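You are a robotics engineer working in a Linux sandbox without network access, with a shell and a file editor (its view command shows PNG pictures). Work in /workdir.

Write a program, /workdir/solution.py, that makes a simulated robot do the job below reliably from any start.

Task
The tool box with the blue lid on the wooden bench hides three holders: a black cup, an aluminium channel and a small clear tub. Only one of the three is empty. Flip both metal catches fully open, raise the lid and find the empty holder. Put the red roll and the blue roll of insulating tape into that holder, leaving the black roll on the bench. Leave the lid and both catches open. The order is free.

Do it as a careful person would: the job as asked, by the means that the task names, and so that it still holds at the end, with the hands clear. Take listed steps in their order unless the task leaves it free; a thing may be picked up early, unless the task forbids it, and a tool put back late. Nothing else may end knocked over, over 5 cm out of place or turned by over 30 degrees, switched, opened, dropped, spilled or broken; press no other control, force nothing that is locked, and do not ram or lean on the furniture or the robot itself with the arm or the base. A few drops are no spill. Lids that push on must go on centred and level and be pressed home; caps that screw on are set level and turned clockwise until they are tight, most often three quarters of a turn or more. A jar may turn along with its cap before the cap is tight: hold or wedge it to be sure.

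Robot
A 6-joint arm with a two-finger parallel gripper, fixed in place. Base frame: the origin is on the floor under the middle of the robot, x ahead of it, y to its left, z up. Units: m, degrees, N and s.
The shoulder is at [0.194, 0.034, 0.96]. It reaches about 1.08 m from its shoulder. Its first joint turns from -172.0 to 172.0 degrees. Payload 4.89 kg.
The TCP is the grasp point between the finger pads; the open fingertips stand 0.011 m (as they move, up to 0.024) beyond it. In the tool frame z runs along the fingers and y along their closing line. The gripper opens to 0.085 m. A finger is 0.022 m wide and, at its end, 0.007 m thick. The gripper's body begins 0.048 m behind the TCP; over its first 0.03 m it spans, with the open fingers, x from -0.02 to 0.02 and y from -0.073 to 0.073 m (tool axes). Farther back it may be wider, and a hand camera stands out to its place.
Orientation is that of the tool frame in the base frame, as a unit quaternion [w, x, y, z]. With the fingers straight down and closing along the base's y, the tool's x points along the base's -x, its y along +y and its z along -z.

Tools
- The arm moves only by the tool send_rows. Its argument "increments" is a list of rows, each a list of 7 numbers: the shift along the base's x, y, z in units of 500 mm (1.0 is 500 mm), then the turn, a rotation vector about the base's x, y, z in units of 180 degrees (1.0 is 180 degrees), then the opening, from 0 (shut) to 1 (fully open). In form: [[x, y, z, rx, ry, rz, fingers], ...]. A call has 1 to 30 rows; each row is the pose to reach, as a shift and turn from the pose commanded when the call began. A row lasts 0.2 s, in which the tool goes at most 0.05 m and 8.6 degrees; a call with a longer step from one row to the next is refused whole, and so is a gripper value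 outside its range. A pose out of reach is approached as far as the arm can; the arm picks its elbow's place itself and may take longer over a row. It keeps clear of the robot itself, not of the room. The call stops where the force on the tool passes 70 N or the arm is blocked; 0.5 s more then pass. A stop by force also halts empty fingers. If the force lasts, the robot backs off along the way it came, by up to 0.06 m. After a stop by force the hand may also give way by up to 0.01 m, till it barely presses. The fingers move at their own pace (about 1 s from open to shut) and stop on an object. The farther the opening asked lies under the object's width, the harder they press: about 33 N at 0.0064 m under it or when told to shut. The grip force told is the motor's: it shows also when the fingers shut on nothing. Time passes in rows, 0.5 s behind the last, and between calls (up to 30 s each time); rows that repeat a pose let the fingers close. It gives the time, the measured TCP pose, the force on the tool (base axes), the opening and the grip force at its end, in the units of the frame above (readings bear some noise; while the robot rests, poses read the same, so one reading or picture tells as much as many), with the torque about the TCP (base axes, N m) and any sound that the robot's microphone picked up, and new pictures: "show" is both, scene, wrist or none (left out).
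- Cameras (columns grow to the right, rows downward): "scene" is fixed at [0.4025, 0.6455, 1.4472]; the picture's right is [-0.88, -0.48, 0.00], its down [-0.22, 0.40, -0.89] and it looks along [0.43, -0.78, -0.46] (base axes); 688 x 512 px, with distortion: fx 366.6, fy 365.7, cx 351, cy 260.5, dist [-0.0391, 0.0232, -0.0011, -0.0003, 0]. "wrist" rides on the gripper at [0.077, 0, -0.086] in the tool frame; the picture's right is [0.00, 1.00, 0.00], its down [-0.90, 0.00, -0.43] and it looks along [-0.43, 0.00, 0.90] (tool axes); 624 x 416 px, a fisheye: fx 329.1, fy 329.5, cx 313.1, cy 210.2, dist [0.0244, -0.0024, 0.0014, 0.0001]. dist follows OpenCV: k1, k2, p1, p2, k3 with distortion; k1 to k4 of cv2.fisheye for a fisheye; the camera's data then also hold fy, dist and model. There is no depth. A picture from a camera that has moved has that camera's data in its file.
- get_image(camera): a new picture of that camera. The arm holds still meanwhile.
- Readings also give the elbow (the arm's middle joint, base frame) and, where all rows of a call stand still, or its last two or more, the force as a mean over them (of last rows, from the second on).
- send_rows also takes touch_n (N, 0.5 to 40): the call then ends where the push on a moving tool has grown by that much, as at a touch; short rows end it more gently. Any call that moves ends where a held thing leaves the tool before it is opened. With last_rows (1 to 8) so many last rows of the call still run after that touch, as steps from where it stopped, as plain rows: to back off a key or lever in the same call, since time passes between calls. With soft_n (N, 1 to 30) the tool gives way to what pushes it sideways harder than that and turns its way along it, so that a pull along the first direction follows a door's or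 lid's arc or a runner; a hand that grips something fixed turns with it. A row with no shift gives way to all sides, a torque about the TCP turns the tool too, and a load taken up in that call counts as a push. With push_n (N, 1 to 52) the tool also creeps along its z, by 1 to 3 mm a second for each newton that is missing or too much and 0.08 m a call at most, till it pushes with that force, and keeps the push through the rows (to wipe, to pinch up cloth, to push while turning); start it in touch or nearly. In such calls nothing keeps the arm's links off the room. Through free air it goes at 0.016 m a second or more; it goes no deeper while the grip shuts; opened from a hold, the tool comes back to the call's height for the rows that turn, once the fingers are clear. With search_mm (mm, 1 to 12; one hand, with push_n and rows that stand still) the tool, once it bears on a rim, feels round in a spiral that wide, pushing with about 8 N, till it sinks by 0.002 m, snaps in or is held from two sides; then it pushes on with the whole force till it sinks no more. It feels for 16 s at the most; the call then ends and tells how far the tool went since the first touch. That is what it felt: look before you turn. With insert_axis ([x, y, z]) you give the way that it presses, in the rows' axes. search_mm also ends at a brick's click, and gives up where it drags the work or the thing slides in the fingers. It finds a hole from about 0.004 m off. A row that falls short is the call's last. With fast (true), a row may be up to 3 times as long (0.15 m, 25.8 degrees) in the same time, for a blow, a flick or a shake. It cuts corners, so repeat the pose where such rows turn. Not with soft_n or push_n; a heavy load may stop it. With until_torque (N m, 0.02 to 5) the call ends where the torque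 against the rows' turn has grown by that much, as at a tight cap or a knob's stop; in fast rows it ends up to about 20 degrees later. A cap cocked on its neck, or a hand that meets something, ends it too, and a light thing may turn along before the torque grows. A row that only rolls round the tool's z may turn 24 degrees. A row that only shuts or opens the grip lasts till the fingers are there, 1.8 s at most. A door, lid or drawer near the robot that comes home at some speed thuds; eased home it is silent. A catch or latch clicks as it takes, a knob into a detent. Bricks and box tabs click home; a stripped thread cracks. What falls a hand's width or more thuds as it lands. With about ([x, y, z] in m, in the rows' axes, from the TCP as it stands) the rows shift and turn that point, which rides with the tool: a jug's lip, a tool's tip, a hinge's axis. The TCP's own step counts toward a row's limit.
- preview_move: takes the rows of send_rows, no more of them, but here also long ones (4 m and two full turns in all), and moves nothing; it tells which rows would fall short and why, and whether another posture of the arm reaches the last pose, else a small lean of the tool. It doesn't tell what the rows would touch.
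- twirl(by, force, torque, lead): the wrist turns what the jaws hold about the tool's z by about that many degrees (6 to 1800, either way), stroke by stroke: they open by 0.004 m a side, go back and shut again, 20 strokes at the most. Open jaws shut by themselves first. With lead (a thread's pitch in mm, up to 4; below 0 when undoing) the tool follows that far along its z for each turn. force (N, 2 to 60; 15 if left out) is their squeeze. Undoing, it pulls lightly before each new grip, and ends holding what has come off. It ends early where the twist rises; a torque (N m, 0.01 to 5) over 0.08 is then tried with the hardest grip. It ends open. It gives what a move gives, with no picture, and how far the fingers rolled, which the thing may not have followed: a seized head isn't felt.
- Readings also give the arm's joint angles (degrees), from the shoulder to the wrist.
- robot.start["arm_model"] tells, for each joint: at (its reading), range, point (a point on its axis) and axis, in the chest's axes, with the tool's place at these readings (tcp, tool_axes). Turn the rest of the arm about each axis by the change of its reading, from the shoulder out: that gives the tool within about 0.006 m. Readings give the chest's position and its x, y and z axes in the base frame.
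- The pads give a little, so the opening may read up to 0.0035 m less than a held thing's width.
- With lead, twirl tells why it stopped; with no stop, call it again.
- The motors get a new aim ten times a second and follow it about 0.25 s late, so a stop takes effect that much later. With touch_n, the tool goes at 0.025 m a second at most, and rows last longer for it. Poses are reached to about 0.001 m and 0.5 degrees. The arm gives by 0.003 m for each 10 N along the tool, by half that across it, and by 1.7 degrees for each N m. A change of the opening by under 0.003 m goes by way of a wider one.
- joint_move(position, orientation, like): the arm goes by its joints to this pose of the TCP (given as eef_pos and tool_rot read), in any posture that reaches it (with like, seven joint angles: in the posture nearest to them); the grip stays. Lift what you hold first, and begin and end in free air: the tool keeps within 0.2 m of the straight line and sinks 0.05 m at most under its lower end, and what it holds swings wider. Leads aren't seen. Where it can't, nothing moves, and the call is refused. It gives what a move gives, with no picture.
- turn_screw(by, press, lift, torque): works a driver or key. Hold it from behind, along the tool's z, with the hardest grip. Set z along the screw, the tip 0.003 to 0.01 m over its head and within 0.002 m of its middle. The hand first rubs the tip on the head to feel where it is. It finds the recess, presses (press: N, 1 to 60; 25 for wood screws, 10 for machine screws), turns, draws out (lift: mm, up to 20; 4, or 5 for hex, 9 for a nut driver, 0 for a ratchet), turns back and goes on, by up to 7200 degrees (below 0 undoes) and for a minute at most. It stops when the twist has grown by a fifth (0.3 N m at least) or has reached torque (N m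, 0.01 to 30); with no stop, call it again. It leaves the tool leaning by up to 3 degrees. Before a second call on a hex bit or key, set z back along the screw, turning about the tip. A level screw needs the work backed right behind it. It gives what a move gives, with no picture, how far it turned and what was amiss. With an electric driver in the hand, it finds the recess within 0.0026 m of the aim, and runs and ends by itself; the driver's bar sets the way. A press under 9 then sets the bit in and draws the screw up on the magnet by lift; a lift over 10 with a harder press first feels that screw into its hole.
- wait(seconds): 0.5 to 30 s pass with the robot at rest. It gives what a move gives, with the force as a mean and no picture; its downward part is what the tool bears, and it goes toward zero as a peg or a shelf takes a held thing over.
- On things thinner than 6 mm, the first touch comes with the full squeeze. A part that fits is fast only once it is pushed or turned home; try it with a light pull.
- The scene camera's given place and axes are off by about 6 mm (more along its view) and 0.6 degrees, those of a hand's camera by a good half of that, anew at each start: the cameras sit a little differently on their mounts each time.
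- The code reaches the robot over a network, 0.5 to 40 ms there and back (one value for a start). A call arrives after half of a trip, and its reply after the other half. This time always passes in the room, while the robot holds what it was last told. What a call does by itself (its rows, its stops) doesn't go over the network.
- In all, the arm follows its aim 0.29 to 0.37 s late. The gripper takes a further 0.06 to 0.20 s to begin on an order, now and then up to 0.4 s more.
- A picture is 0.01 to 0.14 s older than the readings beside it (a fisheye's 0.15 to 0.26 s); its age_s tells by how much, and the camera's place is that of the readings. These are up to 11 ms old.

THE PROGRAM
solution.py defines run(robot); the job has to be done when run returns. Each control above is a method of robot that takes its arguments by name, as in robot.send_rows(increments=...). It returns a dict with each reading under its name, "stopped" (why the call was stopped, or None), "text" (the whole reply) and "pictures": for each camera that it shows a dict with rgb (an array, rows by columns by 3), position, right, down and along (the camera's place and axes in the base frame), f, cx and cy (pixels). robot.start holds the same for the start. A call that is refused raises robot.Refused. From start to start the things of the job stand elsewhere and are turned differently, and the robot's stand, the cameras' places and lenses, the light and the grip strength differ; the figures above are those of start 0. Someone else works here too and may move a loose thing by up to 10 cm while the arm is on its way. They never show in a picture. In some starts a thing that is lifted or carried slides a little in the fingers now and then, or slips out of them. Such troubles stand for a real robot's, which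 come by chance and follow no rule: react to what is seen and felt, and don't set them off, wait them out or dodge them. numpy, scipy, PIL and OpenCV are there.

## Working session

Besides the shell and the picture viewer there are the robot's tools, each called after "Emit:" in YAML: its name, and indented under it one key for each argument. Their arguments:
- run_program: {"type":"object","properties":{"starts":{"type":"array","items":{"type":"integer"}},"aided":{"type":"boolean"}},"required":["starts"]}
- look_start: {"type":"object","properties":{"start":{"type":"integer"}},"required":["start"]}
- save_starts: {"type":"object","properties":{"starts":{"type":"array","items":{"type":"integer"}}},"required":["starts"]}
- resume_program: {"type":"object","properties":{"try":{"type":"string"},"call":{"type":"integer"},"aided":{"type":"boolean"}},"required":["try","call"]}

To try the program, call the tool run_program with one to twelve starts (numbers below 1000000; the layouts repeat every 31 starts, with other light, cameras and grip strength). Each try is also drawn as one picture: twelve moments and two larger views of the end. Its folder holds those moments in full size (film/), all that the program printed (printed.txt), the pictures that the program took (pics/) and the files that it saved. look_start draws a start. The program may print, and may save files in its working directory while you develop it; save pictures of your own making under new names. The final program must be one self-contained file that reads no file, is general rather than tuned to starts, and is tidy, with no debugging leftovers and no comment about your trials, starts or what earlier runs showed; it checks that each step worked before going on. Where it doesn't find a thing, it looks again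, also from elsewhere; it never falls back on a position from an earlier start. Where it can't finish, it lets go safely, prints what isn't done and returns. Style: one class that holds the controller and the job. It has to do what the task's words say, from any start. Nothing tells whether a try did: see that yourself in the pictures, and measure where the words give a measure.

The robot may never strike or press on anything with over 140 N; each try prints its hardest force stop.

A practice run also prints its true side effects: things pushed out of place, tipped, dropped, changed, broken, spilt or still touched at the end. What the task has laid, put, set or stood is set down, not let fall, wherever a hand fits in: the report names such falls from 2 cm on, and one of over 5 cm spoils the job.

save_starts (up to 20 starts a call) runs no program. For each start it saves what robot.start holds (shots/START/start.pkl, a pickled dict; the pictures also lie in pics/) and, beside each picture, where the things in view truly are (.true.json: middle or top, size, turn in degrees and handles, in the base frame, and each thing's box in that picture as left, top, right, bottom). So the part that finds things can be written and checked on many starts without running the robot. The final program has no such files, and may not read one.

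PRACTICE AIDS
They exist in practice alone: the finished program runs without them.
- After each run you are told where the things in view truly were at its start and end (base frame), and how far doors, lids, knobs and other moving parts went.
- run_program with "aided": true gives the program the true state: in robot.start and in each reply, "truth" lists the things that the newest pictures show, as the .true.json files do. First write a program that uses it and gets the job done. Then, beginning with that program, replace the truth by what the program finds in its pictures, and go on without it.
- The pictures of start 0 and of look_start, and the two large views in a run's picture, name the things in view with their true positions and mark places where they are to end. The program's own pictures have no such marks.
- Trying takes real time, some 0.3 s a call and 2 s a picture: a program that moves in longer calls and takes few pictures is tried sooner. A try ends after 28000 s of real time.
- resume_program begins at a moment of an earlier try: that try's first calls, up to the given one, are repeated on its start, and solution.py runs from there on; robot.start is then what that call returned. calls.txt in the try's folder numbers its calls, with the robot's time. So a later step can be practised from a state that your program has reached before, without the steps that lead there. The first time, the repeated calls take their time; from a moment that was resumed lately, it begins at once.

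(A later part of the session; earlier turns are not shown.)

Emit:
run_program:
  starts: [72,73,71,84,62,64,75,82]

```text
start 72: the program ran to its end; ended at 302 s after 156 calls; force stops 0; side effects: none; picture: runs/013_start72/film.png
truly, at the start (base frame, m): left tool box catch middle [0.454, 0.568, 0.951], turned to 0.0 degrees (shut 0.0, open 100.0); right tool box catch middle [0.597, 0.426, 0.951], turned to 0.0 degrees (shut 0.0, open 100.0); tool box lid middle [0.592, 0.564, 0.986], turned to -0.0 degrees (shut 0.0, open 105.0); insulating tape middle [0.83, 0.528, 0.859], turned -124.0 degrees; insulating tape middle [0.926, 0.288, 0.859], turned 116.0 degrees
truly, at the end (base frame, m): left tool box catch middle [0.439, 0.554, 0.913], turned to 100.0 degrees (shut 0.0, open 100.0); right tool box catch middle [0.582, 0.411, 0.913], turned to 100.0 degrees (shut 0.0, open 100.0); tool box lid middle [0.704, 0.675, 1.024], turned to 105.0 degrees (shut 0.0, open 105.0); insulating tape middle [0.518, 0.642, 0.867], turned -116.0 degrees; spare parts box middle [0.544, 0.617, 0.884], turned -45.0 degrees; insulating tape middle [0.571, 0.589, 0.867], turned 137.0 degrees; tool box middle [0.594, 0.566, 0.896], turned -45.0 degrees; fifty millimetre setting block middle [0.683, 0.527, 0.883], turned -45.0 degrees; sorting cup middle [0.682, 0.527, 0.886], turned -45.0 degrees; blue plastic cap middle [0.629, 0.466, 0.861], turned -45.0 degrees; aluminium channel middle [0.629, 0.466, 0.86], turned -45.0 degrees; insulating tape middle [0.841, 0.417, 0.859], turned -45.0 degrees
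truly, parts that move: left tool box catch turns from 0 (shut) to 100 (open) degrees: 0 at the start, 0 to 100 on the way, 100 at the end; right tool box catch turns from 0 (shut) to 100 (open) degrees: 0 at the start, 0 to 100 on the way, 100 at the end; tool box lid turns from 0 (shut) to 105 (open) degrees: -0 at the start, -0 to 105 on the way, 105 at the end; spray cleaner trigger turns from 0 (shut) to 20 (open) degrees: -0 at the start, -0 to -0 on the way, -0 at the end; left side bench drawer slides from 0 (shut) to 415 (open) mm: 0 at the start, 0 to 0 on the way, 0 at the end; bench scale tare button slides from 0 (shut) to 2 (open) mm: -0 at the start, -0 to -0 on the way, -0 at the end; right side bench drawer slides from 0 (shut) to 415 (open) mm: 0 at the start, 0 to 0 on the way, 0 at the end
Both rolls lie in the tub; the lid and both catches are open.

start 73: the program ran to its end; ended at 307 s after 159 calls; force stops 0; side effects: none; picture: runs/013_start73/film.png
truly, at the start (base frame, m): left tool box catch middle [0.454, 0.569, 0.951], turned to 0.0 degrees (shut 0.0, open 100.0); right tool box catch middle [0.597, 0.426, 0.951], turned to 0.0 degrees (shut 0.0, open 100.0); tool box lid middle [0.592, 0.564, 0.986], turned to -0.0 degrees (shut 0.0, open 105.0); insulating tape middle [0.841, 0.23, 0.859], turned 136.0 degrees; insulating tape middle [1.027, 0.341, 0.859], turned 65.0 degrees
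truly, at the end (base frame, m): left tool box catch middle [0.44, 0.554, 0.913], turned to 100.0 degrees (shut 0.0, open 100.0); right tool box catch middle [0.582, 0.412, 0.913], turned to 100.0 degrees (shut 0.0, open 100.0); tool box lid middle [0.704, 0.676, 1.024], turned to 105.0 degrees (shut 0.0, open 105.0); insulating tape middle [0.518, 0.643, 0.867], turned 127.0 degrees; spare parts box middle [0.544, 0.617, 0.884], turned -45.0 degrees; insulating tape middle [0.572, 0.59, 0.867], turned -72.0 degrees; tool box middle [0.594, 0.566, 0.896], turned -45.0 degrees; fifty millimetre setting block middle [0.683, 0.528, 0.883], turned -45.0 degrees; sorting cup middle [0.683, 0.528, 0.886], turned -45.0 degrees; blue plastic cap middle [0.629, 0.466, 0.861], turned -45.0 degrees; aluminium channel middle [0.629, 0.467, 0.86], turned -45.0 degrees; insulating tape middle [0.841, 0.418, 0.859], turned -45.0 degrees
truly, parts that move: left tool box catch turns from 0 (shut) to 100 (open) degrees: 0 at the start, 0 to 100 on the way, 100 at the end; right tool box catch turns from 0 (shut) to 100 (open) degrees: 0 at the start, 0 to 100 on the way, 100 at the end; tool box lid turns from 0 (shut) to 105 (open) degrees: -0 at the start, -0 to 105 on the way, 105 at the end; bench scale tare button slides from 0 (shut) to 2 (open) mm: -0 at the start, -0 to -0 on the way, -0 at the end; spray cleaner trigger turns from 0 (shut) to 20 (open) degrees: -0 at the start, -0 to -0 on the way, -0 at the end; left side bench drawer slides from 0 (shut) to 415 (open) mm: 0 at the start, 0 to 0 on the way, 0 at the end; right side bench drawer slides from 0 (shut) to 415 (open) mm: 0 at the start, 0 to 0 on the way, 0 at the end
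Both rolls lie in the tub; the lid and both catches are open.

start 71: the program ran to its end; ended at 311 s after 150 calls; force stops 0; side effects: none; picture: runs/013_start71/film.png
truly, at the start (base frame, m): left tool box catch middle [0.573, 0.431, 0.951], turned to 0.0 degrees (shut 0.0, open 100.0); right tool box catch middle [0.573, 0.229, 0.951], turned to 0.0 degrees (shut 0.0, open 100.0); tool box lid middle [0.667, 0.33, 0.986], turned to -0.0 degrees (shut 0.0, open 105.0); insulating tape middle [0.602, 0.063, 0.859], turned -147.0 degrees; insulating tape middle [0.881, -0.106, 0.859], turned 88.0 degrees
truly, at the end (base frame, m): left tool box catch middle [0.552, 0.431, 0.913], turned to 100.0 degrees (shut 0.0, open 100.0); right tool box catch middle [0.552, 0.23, 0.913], turned to 100.0 degrees (shut 0.0, open 100.0); tool box lid middle [0.825, 0.331, 1.024], turned to 105.0 degrees (shut 0.0, open 105.0); insulating tape middle [0.671, 0.446, 0.867], turned -135.0 degrees; spare parts box middle [0.67, 0.407, 0.884], turned -91.0 degrees; insulating tape middle [0.668, 0.369, 0.867], turned 104.0 degrees; tool box middle [0.67, 0.331, 0.896], turned -90.0 degrees; fifty millimetre setting block middle [0.705, 0.24, 0.883], turned -90.0 degrees; sorting cup middle [0.705, 0.24, 0.886], turned -90.0 degrees; blue plastic cap middle [0.625, 0.235, 0.861], turned -90.0 degrees; aluminium channel middle [0.625, 0.235, 0.86], turned -90.0 degrees; insulating tape middle [0.74, 0.05, 0.859], turned -90.0 degrees
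truly, parts that move: left tool box catch turns from 0 (shut) to 100 (open) degrees: 0 at the start, 0 to 100 on the way, 100 at the end; right tool box catch turns from 0 (shut) to 100 (open) degrees: 0 at the start, 0 to 100 on the way, 100 at the end; tool box lid turns from 0 (shut) to 105 (open) degrees: -0 at the start, -0 to 105 on the way, 105 at the end; bench scale tare button slides from 0 (shut) to 2 (open) mm: -0 at the start, -0 to -0 on the way, -0 at the end; spray cleaner trigger turns from 0 (shut) to 20 (open) degrees: -0 at the start, -0 to -0 on the way, -0 at the end; right side bench drawer slides from 0 (shut) to 415 (open) mm: 0 at the start, 0 to 0 on the way, 0 at the end; left side bench drawer slides from 0 (shut) to 415 (open) mm: 0 at the start, 0 to 0 on the way, 0 at the end
Trying to put the red roll into the tub: the fingers did not close on the roll.
Both rolls lie in the tub; the lid and both catches are open.

start 84: the program ran to its end; ended at 273 s after 127 calls; force stops 0; side effects: none; picture: runs/013_start84/film.png
truly, at the start (base frame, m): left tool box catch middle [0.573, 0.431, 0.951], turned to 0.0 degrees (shut 0.0, open 100.0); right tool box catch middle [0.573, 0.229, 0.951], turned to 0.0 degrees (shut 0.0, open 100.0); tool box lid middle [0.667, 0.33, 0.986], turned to -0.0 degrees (shut 0.0, open 105.0); insulating tape middle [0.826, 0.083, 0.859], turned 80.0 degrees; insulating tape middle [0.893, -0.123, 0.859], turned -48.0 degrees
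truly, at the end (base frame, m): left tool box catch middle [0.552, 0.431, 0.913], turned to 100.0 degrees (shut 0.0, open 100.0); right tool box catch middle [0.552, 0.229, 0.913], turned to 100.0 degrees (shut 0.0, open 100.0); tool box lid middle [0.825, 0.33, 1.024], turned to 105.0 degrees (shut 0.0, open 105.0); insulating tape middle [0.668, 0.371, 0.867], turned -111.0 degrees; spare parts box middle [0.67, 0.408, 0.884], turned -90.0 degrees; insulating tape middle [0.669, 0.446, 0.867], turned -2.0 degrees; tool box middle [0.67, 0.33, 0.896], turned -90.0 degrees; fifty millimetre setting block middle [0.705, 0.24, 0.883], turned -90.0 degrees; sorting cup middle [0.705, 0.24, 0.886], turned -90.0 degrees; blue plastic cap middle [0.625, 0.235, 0.861], turned -90.0 degrees; aluminium channel middle [0.624, 0.235, 0.86], turned -90.0 degrees; insulating tape middle [0.74, 0.05, 0.859], turned -90.0 degrees
truly, parts that move: left tool box catch turns from 0 (shut) to 100 (open) degrees: 0 at the start, 0 to 100 on the way, 100 at the end; right tool box catch turns from 0 (shut) to 100 (open) degrees: 0 at the start, 0 to 100 on the way, 100 at the end; tool box lid turns from 0 (shut) to 105 (open) degrees: -0 at the start, -0 to 105 on the way, 105 at the end; spray cleaner trigger turns from 0 (shut) to 20 (open) degrees: -0 at the start, -0 to -0 on the way, -0 at the end; right side bench drawer slides from 0 (shut) to 415 (open) mm: 0 at the start, 0 to 0 on the way, 0 at the end; bench scale tare button slides from 0 (shut) to 2 (open) mm: -0 at the start, -0 to -0 on the way, -0 at the end
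Both rolls lie in the tub; the lid and both catches are open.

start 62: the program ran to its end; ended at 322 s after 176 calls; force stops 0; side effects: none; picture: runs/013_start62/film.png
truly, at the start (base frame, m): left tool box catch middle [0.673, 0.031, 0.951], turned to 0.0 degrees (shut 0.0, open 100.0); right tool box catch middle [0.673, -0.171, 0.951], turned to 0.0 degrees (shut 0.0, open 100.0); tool box lid middle [0.767, -0.07, 0.986], turned to -0.0 degrees (shut 0.0, open 105.0); insulating tape middle [0.683, -0.546, 0.859], turned 174.0 degrees; insulating tape middle [0.951, -0.514, 0.859], turned -129.0 degrees
truly, at the end (base frame, m): left tool box catch middle [0.652, 0.031, 0.913], turned to 100.0 degrees (shut 0.0, open 100.0); right tool box catch middle [0.652, -0.171, 0.913], turned to 100.0 degrees (shut 0.0, open 100.0); tool box lid middle [0.925, -0.07, 1.024], turned to 105.0 degrees (shut 0.0, open 105.0); insulating tape middle [0.769, -0.03, 0.867], turned -162.0 degrees; spare parts box middle [0.771, 0.006, 0.884], turned -90.0 degrees; insulating tape middle [0.772, 0.046, 0.867], turned -106.0 degrees; tool box middle [0.77, -0.07, 0.896], turned -90.0 degrees; fifty millimetre setting block middle [0.805, -0.16, 0.883], turned -90.0 degrees; sorting cup middle [0.805, -0.16, 0.886], turned -90.0 degrees; blue plastic cap middle [0.724, -0.165, 0.861], turned -90.0 degrees; aluminium channel middle [0.724, -0.165, 0.86], turned -90.0 degrees
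truly, parts that move: left tool box catch turns from 0 (shut) to 100 (open) degrees: 0 at the start, 0 to 100 on the way, 100 at the end; right tool box catch turns from 0 (shut) to 100 (open) degrees: 0 at the start, 0 to 100 on the way, 100 at the end; tool box lid turns from 0 (shut) to 105 (open) degrees: -0 at the start, -0 to 105 on the way, 105 at the end; spray cleaner trigger turns from 0 (shut) to 20 (open) degrees: -0 at the start, -0 to -0 on the way, -0 at the end; left side bench drawer slides from 0 (shut) to 415 (open) mm: 0 at the start, 0 to 0 on the way, 0 at the end; bench scale tare button slides from 0 (shut) to 2 (open) mm: -0 at the start, -0 to -0 on the way, -0 at the end; right side bench drawer slides from 0 (shut) to 415 (open) mm: 0 at the start, 0 to 0 on the way, 0 at the end
Trying to put the blue roll into the tub: the fingers met something on their way down.
Both rolls lie in the tub; the lid and both catches are open.

start 64: the program ran to its end; ended at 346 s after 157 calls; force stops 0; side effects: none; picture: runs/013_start64/film.png
truly, at the start (base frame, m): left tool box catch middle [0.623, 0.381, 0.951], turned to 0.0 degrees (shut 0.0, open 100.0); right tool box catch middle [0.623, 0.179, 0.951], turned to 0.0 degrees (shut 0.0, open 100.0); tool box lid middle [0.717, 0.28, 0.986], turned to -0.0 degrees (shut 0.0, open 105.0); insulating tape middle [0.88, -0.02, 0.859], turned 79.0 degrees; insulating tape middle [0.864, -0.187, 0.859], turned -21.0 degrees
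truly, at the end (base frame, m): left tool box catch middle [0.603, 0.382, 0.913], turned to 100.0 degrees (shut 0.0, open 100.0); right tool box catch middle [0.602, 0.18, 0.913], turned to 100.0 degrees (shut 0.0, open 100.0); tool box lid middle [0.875, 0.28, 1.024], turned to 105.0 degrees (shut 0.0, open 105.0); insulating tape middle [0.72, 0.32, 0.867], turned 106.0 degrees; spare parts box middle [0.721, 0.357, 0.884], turned -90.0 degrees; insulating tape middle [0.722, 0.396, 0.867], turned 20.0 degrees; tool box middle [0.72, 0.28, 0.896], turned -90.0 degrees; fifty millimetre setting block middle [0.755, 0.19, 0.883], turned -90.0 degrees; sorting cup middle [0.755, 0.19, 0.886], turned -90.0 degrees; blue plastic cap middle [0.673, 0.186, 0.861], turned -90.0 degrees; aluminium channel middle [0.674, 0.186, 0.86], turned -90.0 degrees; insulating tape middle [0.79, 0.0, 0.859], turned -90.0 degrees
truly, parts that move: left tool box catch turns from 0 (shut) to 100 (open) degrees: 0 at the start, 0 to 100 on the way, 100 at the end; right tool box catch turns from 0 (shut) to 100 (open) degrees: 0 at the start, 0 to 100 on the way, 100 at the end; tool box lid turns from 0 (shut) to 105 (open) degrees: -0 at the start, -0 to 105 on the way, 105 at the end; spray cleaner trigger turns from 0 (shut) to 20 (open) degrees: -0 at the start, -0 to -0 on the way, -0 at the end; right side bench drawer slides from 0 (shut) to 415 (open) mm: 0 at the start, 0 to 0 on the way, 0 at the end; left side bench drawer slides from 0 (shut) to 415 (open) mm: 0 at the start, 0 to 0 on the way, 0 at the end; bench scale tare button slides from 0 (shut) to 2 (open) mm: -0 at the start, -0 to -0 on the way, -0 at the end
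Trying to put the blue roll into the tub: the fingers did not close on the roll.
Both rolls lie in the tub; the lid and both catches are open.

start 75: the program ran to its end; ended at 281 s after 154 calls; force stops 0; side effects: none; picture: runs/013_start75/film.png
truly, at the start (base frame, m): left tool box catch middle [0.489, 0.533, 0.951], turned to 0.0 degrees (shut 0.0, open 100.0); right tool box catch middle [0.632, 0.391, 0.951], turned to 0.0 degrees (shut 0.0, open 100.0); tool box lid middle [0.627, 0.529, 0.986], turned to -0.0 degrees (shut 0.0, open 105.0); insulating tape middle [0.825, 0.217, 0.859], turned 176.0 degrees; insulating tape middle [0.998, 0.372, 0.859], turned -30.0 degrees
truly, at the end (base frame, m): left tool box catch middle [0.474, 0.518, 0.913], turned to 100.0 degrees (shut 0.0, open 100.0); right tool box catch middle [0.617, 0.376, 0.913], turned to 100.0 degrees (shut 0.0, open 100.0); tool box lid middle [0.739, 0.64, 1.024], turned to 105.0 degrees (shut 0.0, open 105.0); insulating tape middle [0.553, 0.605, 0.867], turned -149.0 degrees; spare parts box middle [0.581, 0.579, 0.884], turned -45.0 degrees; insulating tape middle [0.609, 0.553, 0.867], turned -14.0 degrees; tool box middle [0.629, 0.531, 0.896], turned -45.0 degrees; fifty millimetre setting block middle [0.717, 0.492, 0.883], turned -45.0 degrees; sorting cup middle [0.717, 0.492, 0.886], turned -45.0 degrees; blue plastic cap middle [0.664, 0.431, 0.861], turned -45.0 degrees; aluminium channel middle [0.664, 0.431, 0.86], turned -45.0 degrees; insulating tape middle [0.877, 0.382, 0.859], turned -45.0 degrees
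truly, parts that move: left tool box catch turns from 0 (shut) to 100 (open) degrees: 0 at the start, 0 to 100 on the way, 100 at the end; right tool box catch turns from 0 (shut) to 100 (open) degrees: 0 at the start, 0 to 100 on the way, 100 at the end; tool box lid turns from 0 (shut) to 105 (open) degrees: -0 at the start, -0 to 105 on the way, 105 at the end; spray cleaner trigger turns from 0 (shut) to 20 (open) degrees: -0 at the start, -0 to -0 on the way, -0 at the end; left side bench drawer slides from 0 (shut) to 415 (open) mm: 0 at the start, 0 to 0 on the way, 0 at the end; bench scale tare button slides from 0 (shut) to 2 (open) mm: -0 at the start, -0 to -0 on the way, -0 at the end; right side bench drawer slides from 0 (shut) to 415 (open) mm: 0 at the start, 0 to 0 on the way, 0 at the end
Both rolls lie in the tub; the lid and both catches are open.

start 82: the program ran to its end; ended at 297 s after 156 calls; force stops 0; side effects: none; picture: runs/013_start82/film.png
truly, at the start (base frame, m): left tool box catch middle [0.419, 0.533, 0.951], turned to 0.0 degrees (shut 0.0, open 100.0); right tool box catch middle [0.561, 0.391, 0.951], turned to 0.0 degrees (shut 0.0, open 100.0); tool box lid middle [0.557, 0.529, 0.986], turned to -0.0 degrees (shut 0.0, open 105.0); insulating tape middle [0.701, 0.287, 0.859], turned -144.0 degrees; insulating tape middle [1.008, 0.347, 0.859], turned -64.0 degrees
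truly, at the end (base frame, m): left tool box catch middle [0.404, 0.519, 0.913], turned to 100.0 degrees (shut 0.0, open 100.0); right tool box catch middle [0.546, 0.376, 0.913], turned to 100.0 degrees (shut 0.0, open 100.0); tool box lid middle [0.668, 0.64, 1.024], turned to 105.0 degrees (shut 0.0, open 105.0); insulating tape middle [0.48, 0.608, 0.867], turned -113.0 degrees; spare parts box middle [0.507, 0.582, 0.884], turned -45.0 degrees; insulating tape middle [0.533, 0.553, 0.867], turned -50.0 degrees; tool box middle [0.559, 0.531, 0.896], turned -45.0 degrees; fifty millimetre setting block middle [0.647, 0.492, 0.883], turned -45.0 degrees; sorting cup middle [0.647, 0.492, 0.886], turned -45.0 degrees; blue plastic cap middle [0.594, 0.432, 0.861], turned -45.0 degrees; aluminium channel middle [0.593, 0.431, 0.86], turned -45.0 degrees; insulating tape middle [0.806, 0.382, 0.859], turned -45.0 degrees
truly, parts that move: left tool box catch turns from 0 (shut) to 100 (open) degrees: 0 at the start, 0 to 100 on the way, 100 at the end; right tool box catch turns from 0 (shut) to 100 (open) degrees: 0 at the start, 0 to 100 on the way, 100 at the end; tool box lid turns from 0 (shut) to 105 (open) degrees: -0 at the start, -0 to 105 on the way, 105 at the end; spray cleaner trigger turns from 0 (shut) to 20 (open) degrees: -0 at the start, -0 to -0 on the way, -0 at the end; left side bench drawer slides from 0 (shut) to 415 (open) mm: 0 at the start, 0 to 0 on the way, 0 at the end; bench scale tare button slides from 0 (shut) to 2 (open) mm: -0 at the start, -0 to -0 on the way, -0 at the end; right side bench drawer slides from 0 (shut) to 415 (open) mm: 0 at the start, 0 to 0 on the way, 0 at the end
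Both rolls lie in the tub; the lid and both catches are open.
```

```bash
cd /workdir; for s in 71 62 64; do echo == $s; grep -n -B9 -A12 -m1 '^! pick' runs/013_start$s/log.txt | cut -c1-210; done
```

```text
== 71
119-  = plan {'gap': 0.017, 'axis': [0.0872, 0.0, -0.9962], 'end': 1, 'spin': 0.4047, 'pos': [0.8627, -0.1165, 0.8789], 'room': 0.0216} 
120-> pick ['red', {'gap': 0.017, 'axis': [0.0872, 0.0, -0.9962], 'end': 1, 'spin': 0.4047, 'pos': [0.8627, -0.1165, 0.8789], 'room': 0.0216}]
121-    89 t178 16 rows  [0.0187, -0.2727, 0.2707] F [0.3, 0.8, 0.2] gap 0.0852 q 60.8 91.2 
122-    90 t182 16 rows  [0.1072, -0.4563, 0.1304] F [0.9, -0.5, -0.1] gap 0.0852 q 39.8 40.7 
123-    91 t184 3 rows  [0.1072, -0.4563, 0.1305] F [0.5, 0.6, -0.3] gap 0.0338 q 39.8 40.7 
124-    92 image
125-    93 t186 4 rows  [0.1018, -0.4506, 0.0665] F [-0.6, 0.5, -0.1] gap 0.0338 q 49.5 41.0 
126-    94 t188 10 rows T3 [0.1001, -0.4489, 0.0294] F [0.5, 0.2, -0.3] gap 0.0338 q 53.1 41.1 
127-    95 t190 3 rows  [0.1001, -0.449, 0.0295] F [-0.2, 0.5, -0.4] gap 0.0001 q 53.1 41.1 
128:! pick RuntimeError('the fingers did not close on the roll')
129-! stow RuntimeError('the fingers did not close on the roll')
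130-> recover []
131-    96 t192 4 rows  [0.1009, -0.4574, 0.109] F [0.6, -0.4, 0.8] gap 0.0001 q 44.9 40.5 
132-    97 t194 3 rows  [0.1009, -0.4573, 0.109] F [-0.1, 0.0, 0.3] gap 0.0849 q 44.9 40.5 
133-    98 t198 16 rows  [-0.0317, -0.2155, 0.2358] F [-0.6, -0.6, 0.8] gap 0.0849 q 79.9 109.6 
134-    99 t202 15 rows  [-0.1459, -0.0206, 0.3429] F [0.9, -1.1, -0.8] gap 0.0849 q 84.6 165.1 
135-    100 image
136-  = fit_outline [[0.6696, 0.3316, 0.0031], 0.7359] 
137-  = fit_outline [[0.6699, 0.4072, 0.0031], 0.8374] 
138-> stow ['red']
139-> make_handy ['red']
140-> find_roll ['red']
== 62
191-  = plan {'gap': 0.017, 'axis': [0.0872, 0.0, -0.9962], 'pos': [0.6823, -0.568, 0.8789], 'room': 0.0967} 
192-  = plan {'gap': 0.017, 'axis': [0.0872, 0.0, -0.9962], 'end': -1.0, 'spin': -0.1956, 'pos': [0.696, -0.5276, 0.8789], 'room': 0.1} 
193-> pick ['blue', {'gap': 0.017, 'axis': [0.0872, 0.0, -0.9962], 'end': -1.0, 'spin': -0.1956, 'pos': [0.696, -0.5276, 0.8789], 'room': 0.1}]
194-    138 t255 19 rows  [-0.1541, -0.2432, 0.2268] F [1.1, -0.6, 0.4] gap 0.0852 q 69.3 68.2 
195-    139 t260 19 rows  [-0.1567, -0.4615, 0.1304] F [0.6, -0.5, -0.6] gap 0.0852 q 27.7 -18.0 
196-    140 t261 3 rows  [-0.1579, -0.4621, 0.1304] F [-0.7, -0.5, -0.1] gap 0.0335 q 27.9 -18.1 
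197-    141 image
198-    142 t263 4 rows  [-0.1601, -0.4608, 0.0673] F [-0.4, 0.6, -0.1] gap 0.0335 q 38.5 -18.1 
199-    143 t265 10 rows T3 [-0.1651, -0.4598, 0.0427] F [-0.2, 0.0, 0.7] gap 0.0335 q 42.9 -18.4 ["stopped in row 9: the force on the tool changed by as much as was asked; the commanded pose now lies on the ro
200:! pick RuntimeError('the fingers met something on their way down')
201-! stow RuntimeError('the fingers met something on their way down')
202-> recover []
203-    144 t266 4 rows  [-0.1571, -0.4644, 0.1237] F [0.1, -0.2, 0.6] gap 0.0335 q 28.2 -18.2 
204-    145 t268 3 rows  [-0.1572, -0.4644, 0.1236] F [0.7, 0.7, -0.2] gap 0.0852 q 28.1 -18.2 
205-    146 t273 19 rows  [-0.1555, -0.2188, 0.2383] F [0.0, 0.4, -0.9] gap 0.0852 q 72.0 78.4 
206-    147 t277 19 rows  [-0.1497, -0.0011, 0.341] F [0.6, -1.3, 0.0] gap 0.0852 q 81.5 164.7 
207-    148 image
208-  = fit_outline [[0.77, -0.0696, -0.0031], 0.7153] 
209-  = fit_outline [[0.7705, 0.0059, 0.0006], 0.8049] 
210-> stow ['blue']
211-> make_handy ['blue']
212-> find_roll ['blue']
== 64
149-> pick ['blue', {'gap': 0.017, 'axis': [0.2079, 0.0, -0.9781], 'end': -1.0, 'spin': -2.8311, 'pos': [0.8885, -0.0002, 0.8797], 'room': 0.0187}]
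150-    108 t225 19 rows  [-0.0693, -0.1136, 0.3022] F [-0.2, -0.1, 0.1] gap 0.0852 q 73.4 44.8 
151-    109 t230 19 rows  [0.0089, -0.2034, 0.2639] F [-0.8, 1.1, 0.1] gap 0.0852 q 60.9 -75.2 
152-    110 t234 18 rows  [0.061, -0.2716, 0.1285] F [0.1, -0.2, -0.1] gap 0.0852 q 62.5 -157.6 
153-    111 t236 3 rows  [0.061, -0.2716, 0.1285] F [-0.6, -0.5, 0.4] gap 0.034 q 62.5 -157.6 
154-    112 image
155-    113 t238 4 rows  [0.071, -0.2732, 0.0688] F [0.0, 0.1, -0.5] gap 0.034 q 64.6 -157.6 
156-    114 t240 11 rows T3 [0.0762, -0.2779, 0.0299] F [-0.5, -0.3, 0.0] gap 0.034 q 65.6 -157.8 
157-    115 t242 3 rows  [0.0762, -0.2779, 0.0299] F [0.5, 0.5, 0.3] gap 0.0 q 65.6 -157.8 
158:! pick RuntimeError('the fingers did not close on the roll')
159-! stow RuntimeError('the fingers did not close on the roll')
160-> recover []
161-    116 t244 4 rows  [0.0618, -0.2682, 0.1069] F [-0.1, -0.9, -0.2] gap 0.0 q 64.1 -157.3 
162-    117 t246 3 rows  [0.0618, -0.2682, 0.1069] F [-0.2, 0.7, -0.2] gap 0.0851 q 64.1 -157.3 
163-    118 t251 19 rows  [-0.0034, -0.1919, 0.257] F [-0.4, 1.1, -0.2] gap 0.0851 q 65.5 -56.5 
164-    119 t256 19 rows  [-0.0818, -0.0967, 0.3022] F [-0.7, -0.1, 0.0] gap 0.0851 q 76.2 63.7 
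165-    120 t260 18 rows  [-0.1435, -0.0206, 0.341] F [-0.2, -1.0, 0.0] gap 0.0851 q 80.8 164.9 
166-    121 image
167-  = fit_outline [[0.7205, 0.2788, -0.0044], 0.7395] 
168-  = fit_outline [[0.7209, 0.3543, -0.0011], 0.8625] 
169-> stow ['blue']
170-> make_handy ['blue']
```

```bash
cd /workdir && for s in 71 62 64; do echo == $s; grep -n -E 'flat_roll|tumbled|> pick|> find_roll|^!' runs/013_start$s/log.txt | cut -c1-150; done; python dev/rec.py 013_start71:92 013_start62:141 013_start64:112
```

```text
== 71
23:  = flat_roll [[0.8808, -0.1041, 0.8605], [0.0, 0.0, 1.0]] 
24:  = flat_roll [[0.602, 0.0644, 0.8605], [0.0, 0.0, 1.0]] 
52:> find_roll ['red']
65:  = flat_roll [[0.881, -0.1043, 0.8595], [0.0, 0.0, 1.0]] 
69:> find_roll ['blue']
80:  = flat_roll [[0.602, 0.0648, 0.8595], [0.0, 0.0, 1.0]] 
120:> pick ['red', {'gap': 0.017, 'axis': [0.0872, 0.0, -0.9962], 'end': 1, 'spin': 0.4047, 'pos': [0.8627, -0.1165, 0.8789], 'room': 0.0216}]
128:! pick RuntimeError('the fingers did not close on the roll')
129:! stow RuntimeError('the fingers did not close on the roll')
140:> find_roll ['red']
151:  = flat_roll [[0.8027, -0.0429, 0.8595], [0.0, 0.0, 1.0]] 
155:> pick ['red', {'gap': 0.017, 'axis': [0.0872, 0.0, -0.9962], 'end': -1, 'spin': -2.7484, 'pos': [0.8124, -0.0232, 0.8789], 'room': 0.0188}]
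185:> pick ['blue', {'gap': 0.017, 'axis': [0.0872, 0.0, -0.9962], 'end': 1.0, 'spin': 0.4073, 'pos': [0.5977, 0.0431, 0.8789], 'room': 0.0165}]
== 62
23:  = flat_roll [[0.9516, -0.5141, 0.8598], [0.0, 0.0, 1.0]] 
24:  = flat_roll [[0.6837, -0.5459, 0.8598], [0.0, 0.0, 1.0]] 
52:> find_roll ['red']
65:  = flat_roll [[0.9518, -0.5141, 0.8595], [0.0, 0.0, 1.0]] 
87:> pick ['red', {'gap': 0.061, 'axis': [0.6293, 0.0, -0.7771], 'pos': [0.9448, -0.5141, 0.8757], 'room': 0.0241}]
100:> find_roll ['red']
112:  = flat_roll [[0.858, -0.4859, 0.8595], [0.0, 0.0, 1.0]] 
115:> find_roll ['blue']
126:  = flat_roll [[0.6838, -0.546, 0.8595], [0.0, 0.0, 1.0]] 
166:> pick ['red', {'gap': 0.017, 'axis': [0.2079, 0.0, -0.9781], 'end': 1, 'spin': 2.9731, 'pos': [0.8441, -0.5032, 0.8798], 'room': 0.0294}]
193:> pick ['blue', {'gap': 0.017, 'axis': [0.0872, 0.0, -0.9962], 'end': -1.0, 'spin': -0.1956, 'pos': [0.696, -0.5276, 0.8789], 'room': 0.1}]
200:! pick RuntimeError('the fingers met something on their way down')
201:! stow RuntimeError('the fingers met something on their way down')
212:> find_roll ['blue']
223:  = flat_roll [[0.737, -0.5054, 0.8595], [0.0, 0.0, 1.0]] 
227:> pick ['blue', {'gap': 0.017, 'axis': [0.0872, 0.0, -0.9962], 'end': -1.0, 'spin': 2.9325, 'pos': [0.7469, -0.4857, 0.8789], 'room': 0.086}]
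== 64
23:  = flat_roll [[0.8643, -0.1876, 0.8607], [0.0, 0.0, 1.0]] 
24:  = flat_roll [[0.8802, -0.021, 0.8607], [0.0, 0.0, 1.0]] 
52:> find_roll ['red']
65:  = flat_roll [[0.8643, -0.1878, 0.8594], [0.0, 0.0, 1.0]] 
69:> find_roll ['blue']
80:  = flat_roll [[0.8803, -0.0209, 0.8594], [0.0, 0.0, 1.0]] 
120:> pick ['red', {'gap': 0.017, 'axis': [0.0872, 0.0, -0.9962], 'end': 1, 'spin': 0.3222, 'pos': [0.8497, -0.2043, 0.8788], 'room': 0.0297}]
149:> pick ['blue', {'gap': 0.017, 'axis': [0.2079, 0.0, -0.9781], 'end': -1.0, 'spin': -2.8311, 'pos': [0.8885, -0.0002, 0.8797], 'room': 0.0187}]
158:! pick RuntimeError('the fingers did not close on the roll')
159:! stow RuntimeError('the fingers did not close on the roll')
171:> find_roll ['blue']
182:  = flat_roll [[0.852, -0.0641, 0.8594], [0.0, 0.0, 1.0]] 
186:> pick ['blue', {'gap': 0.017, 'axis': [0.2079, 0.0, -0.9781], 'end': -1.0, 'spin': -2.8312, 'pos': [0.8602, -0.0434, 0.8797], 'room': 0.025}]
```

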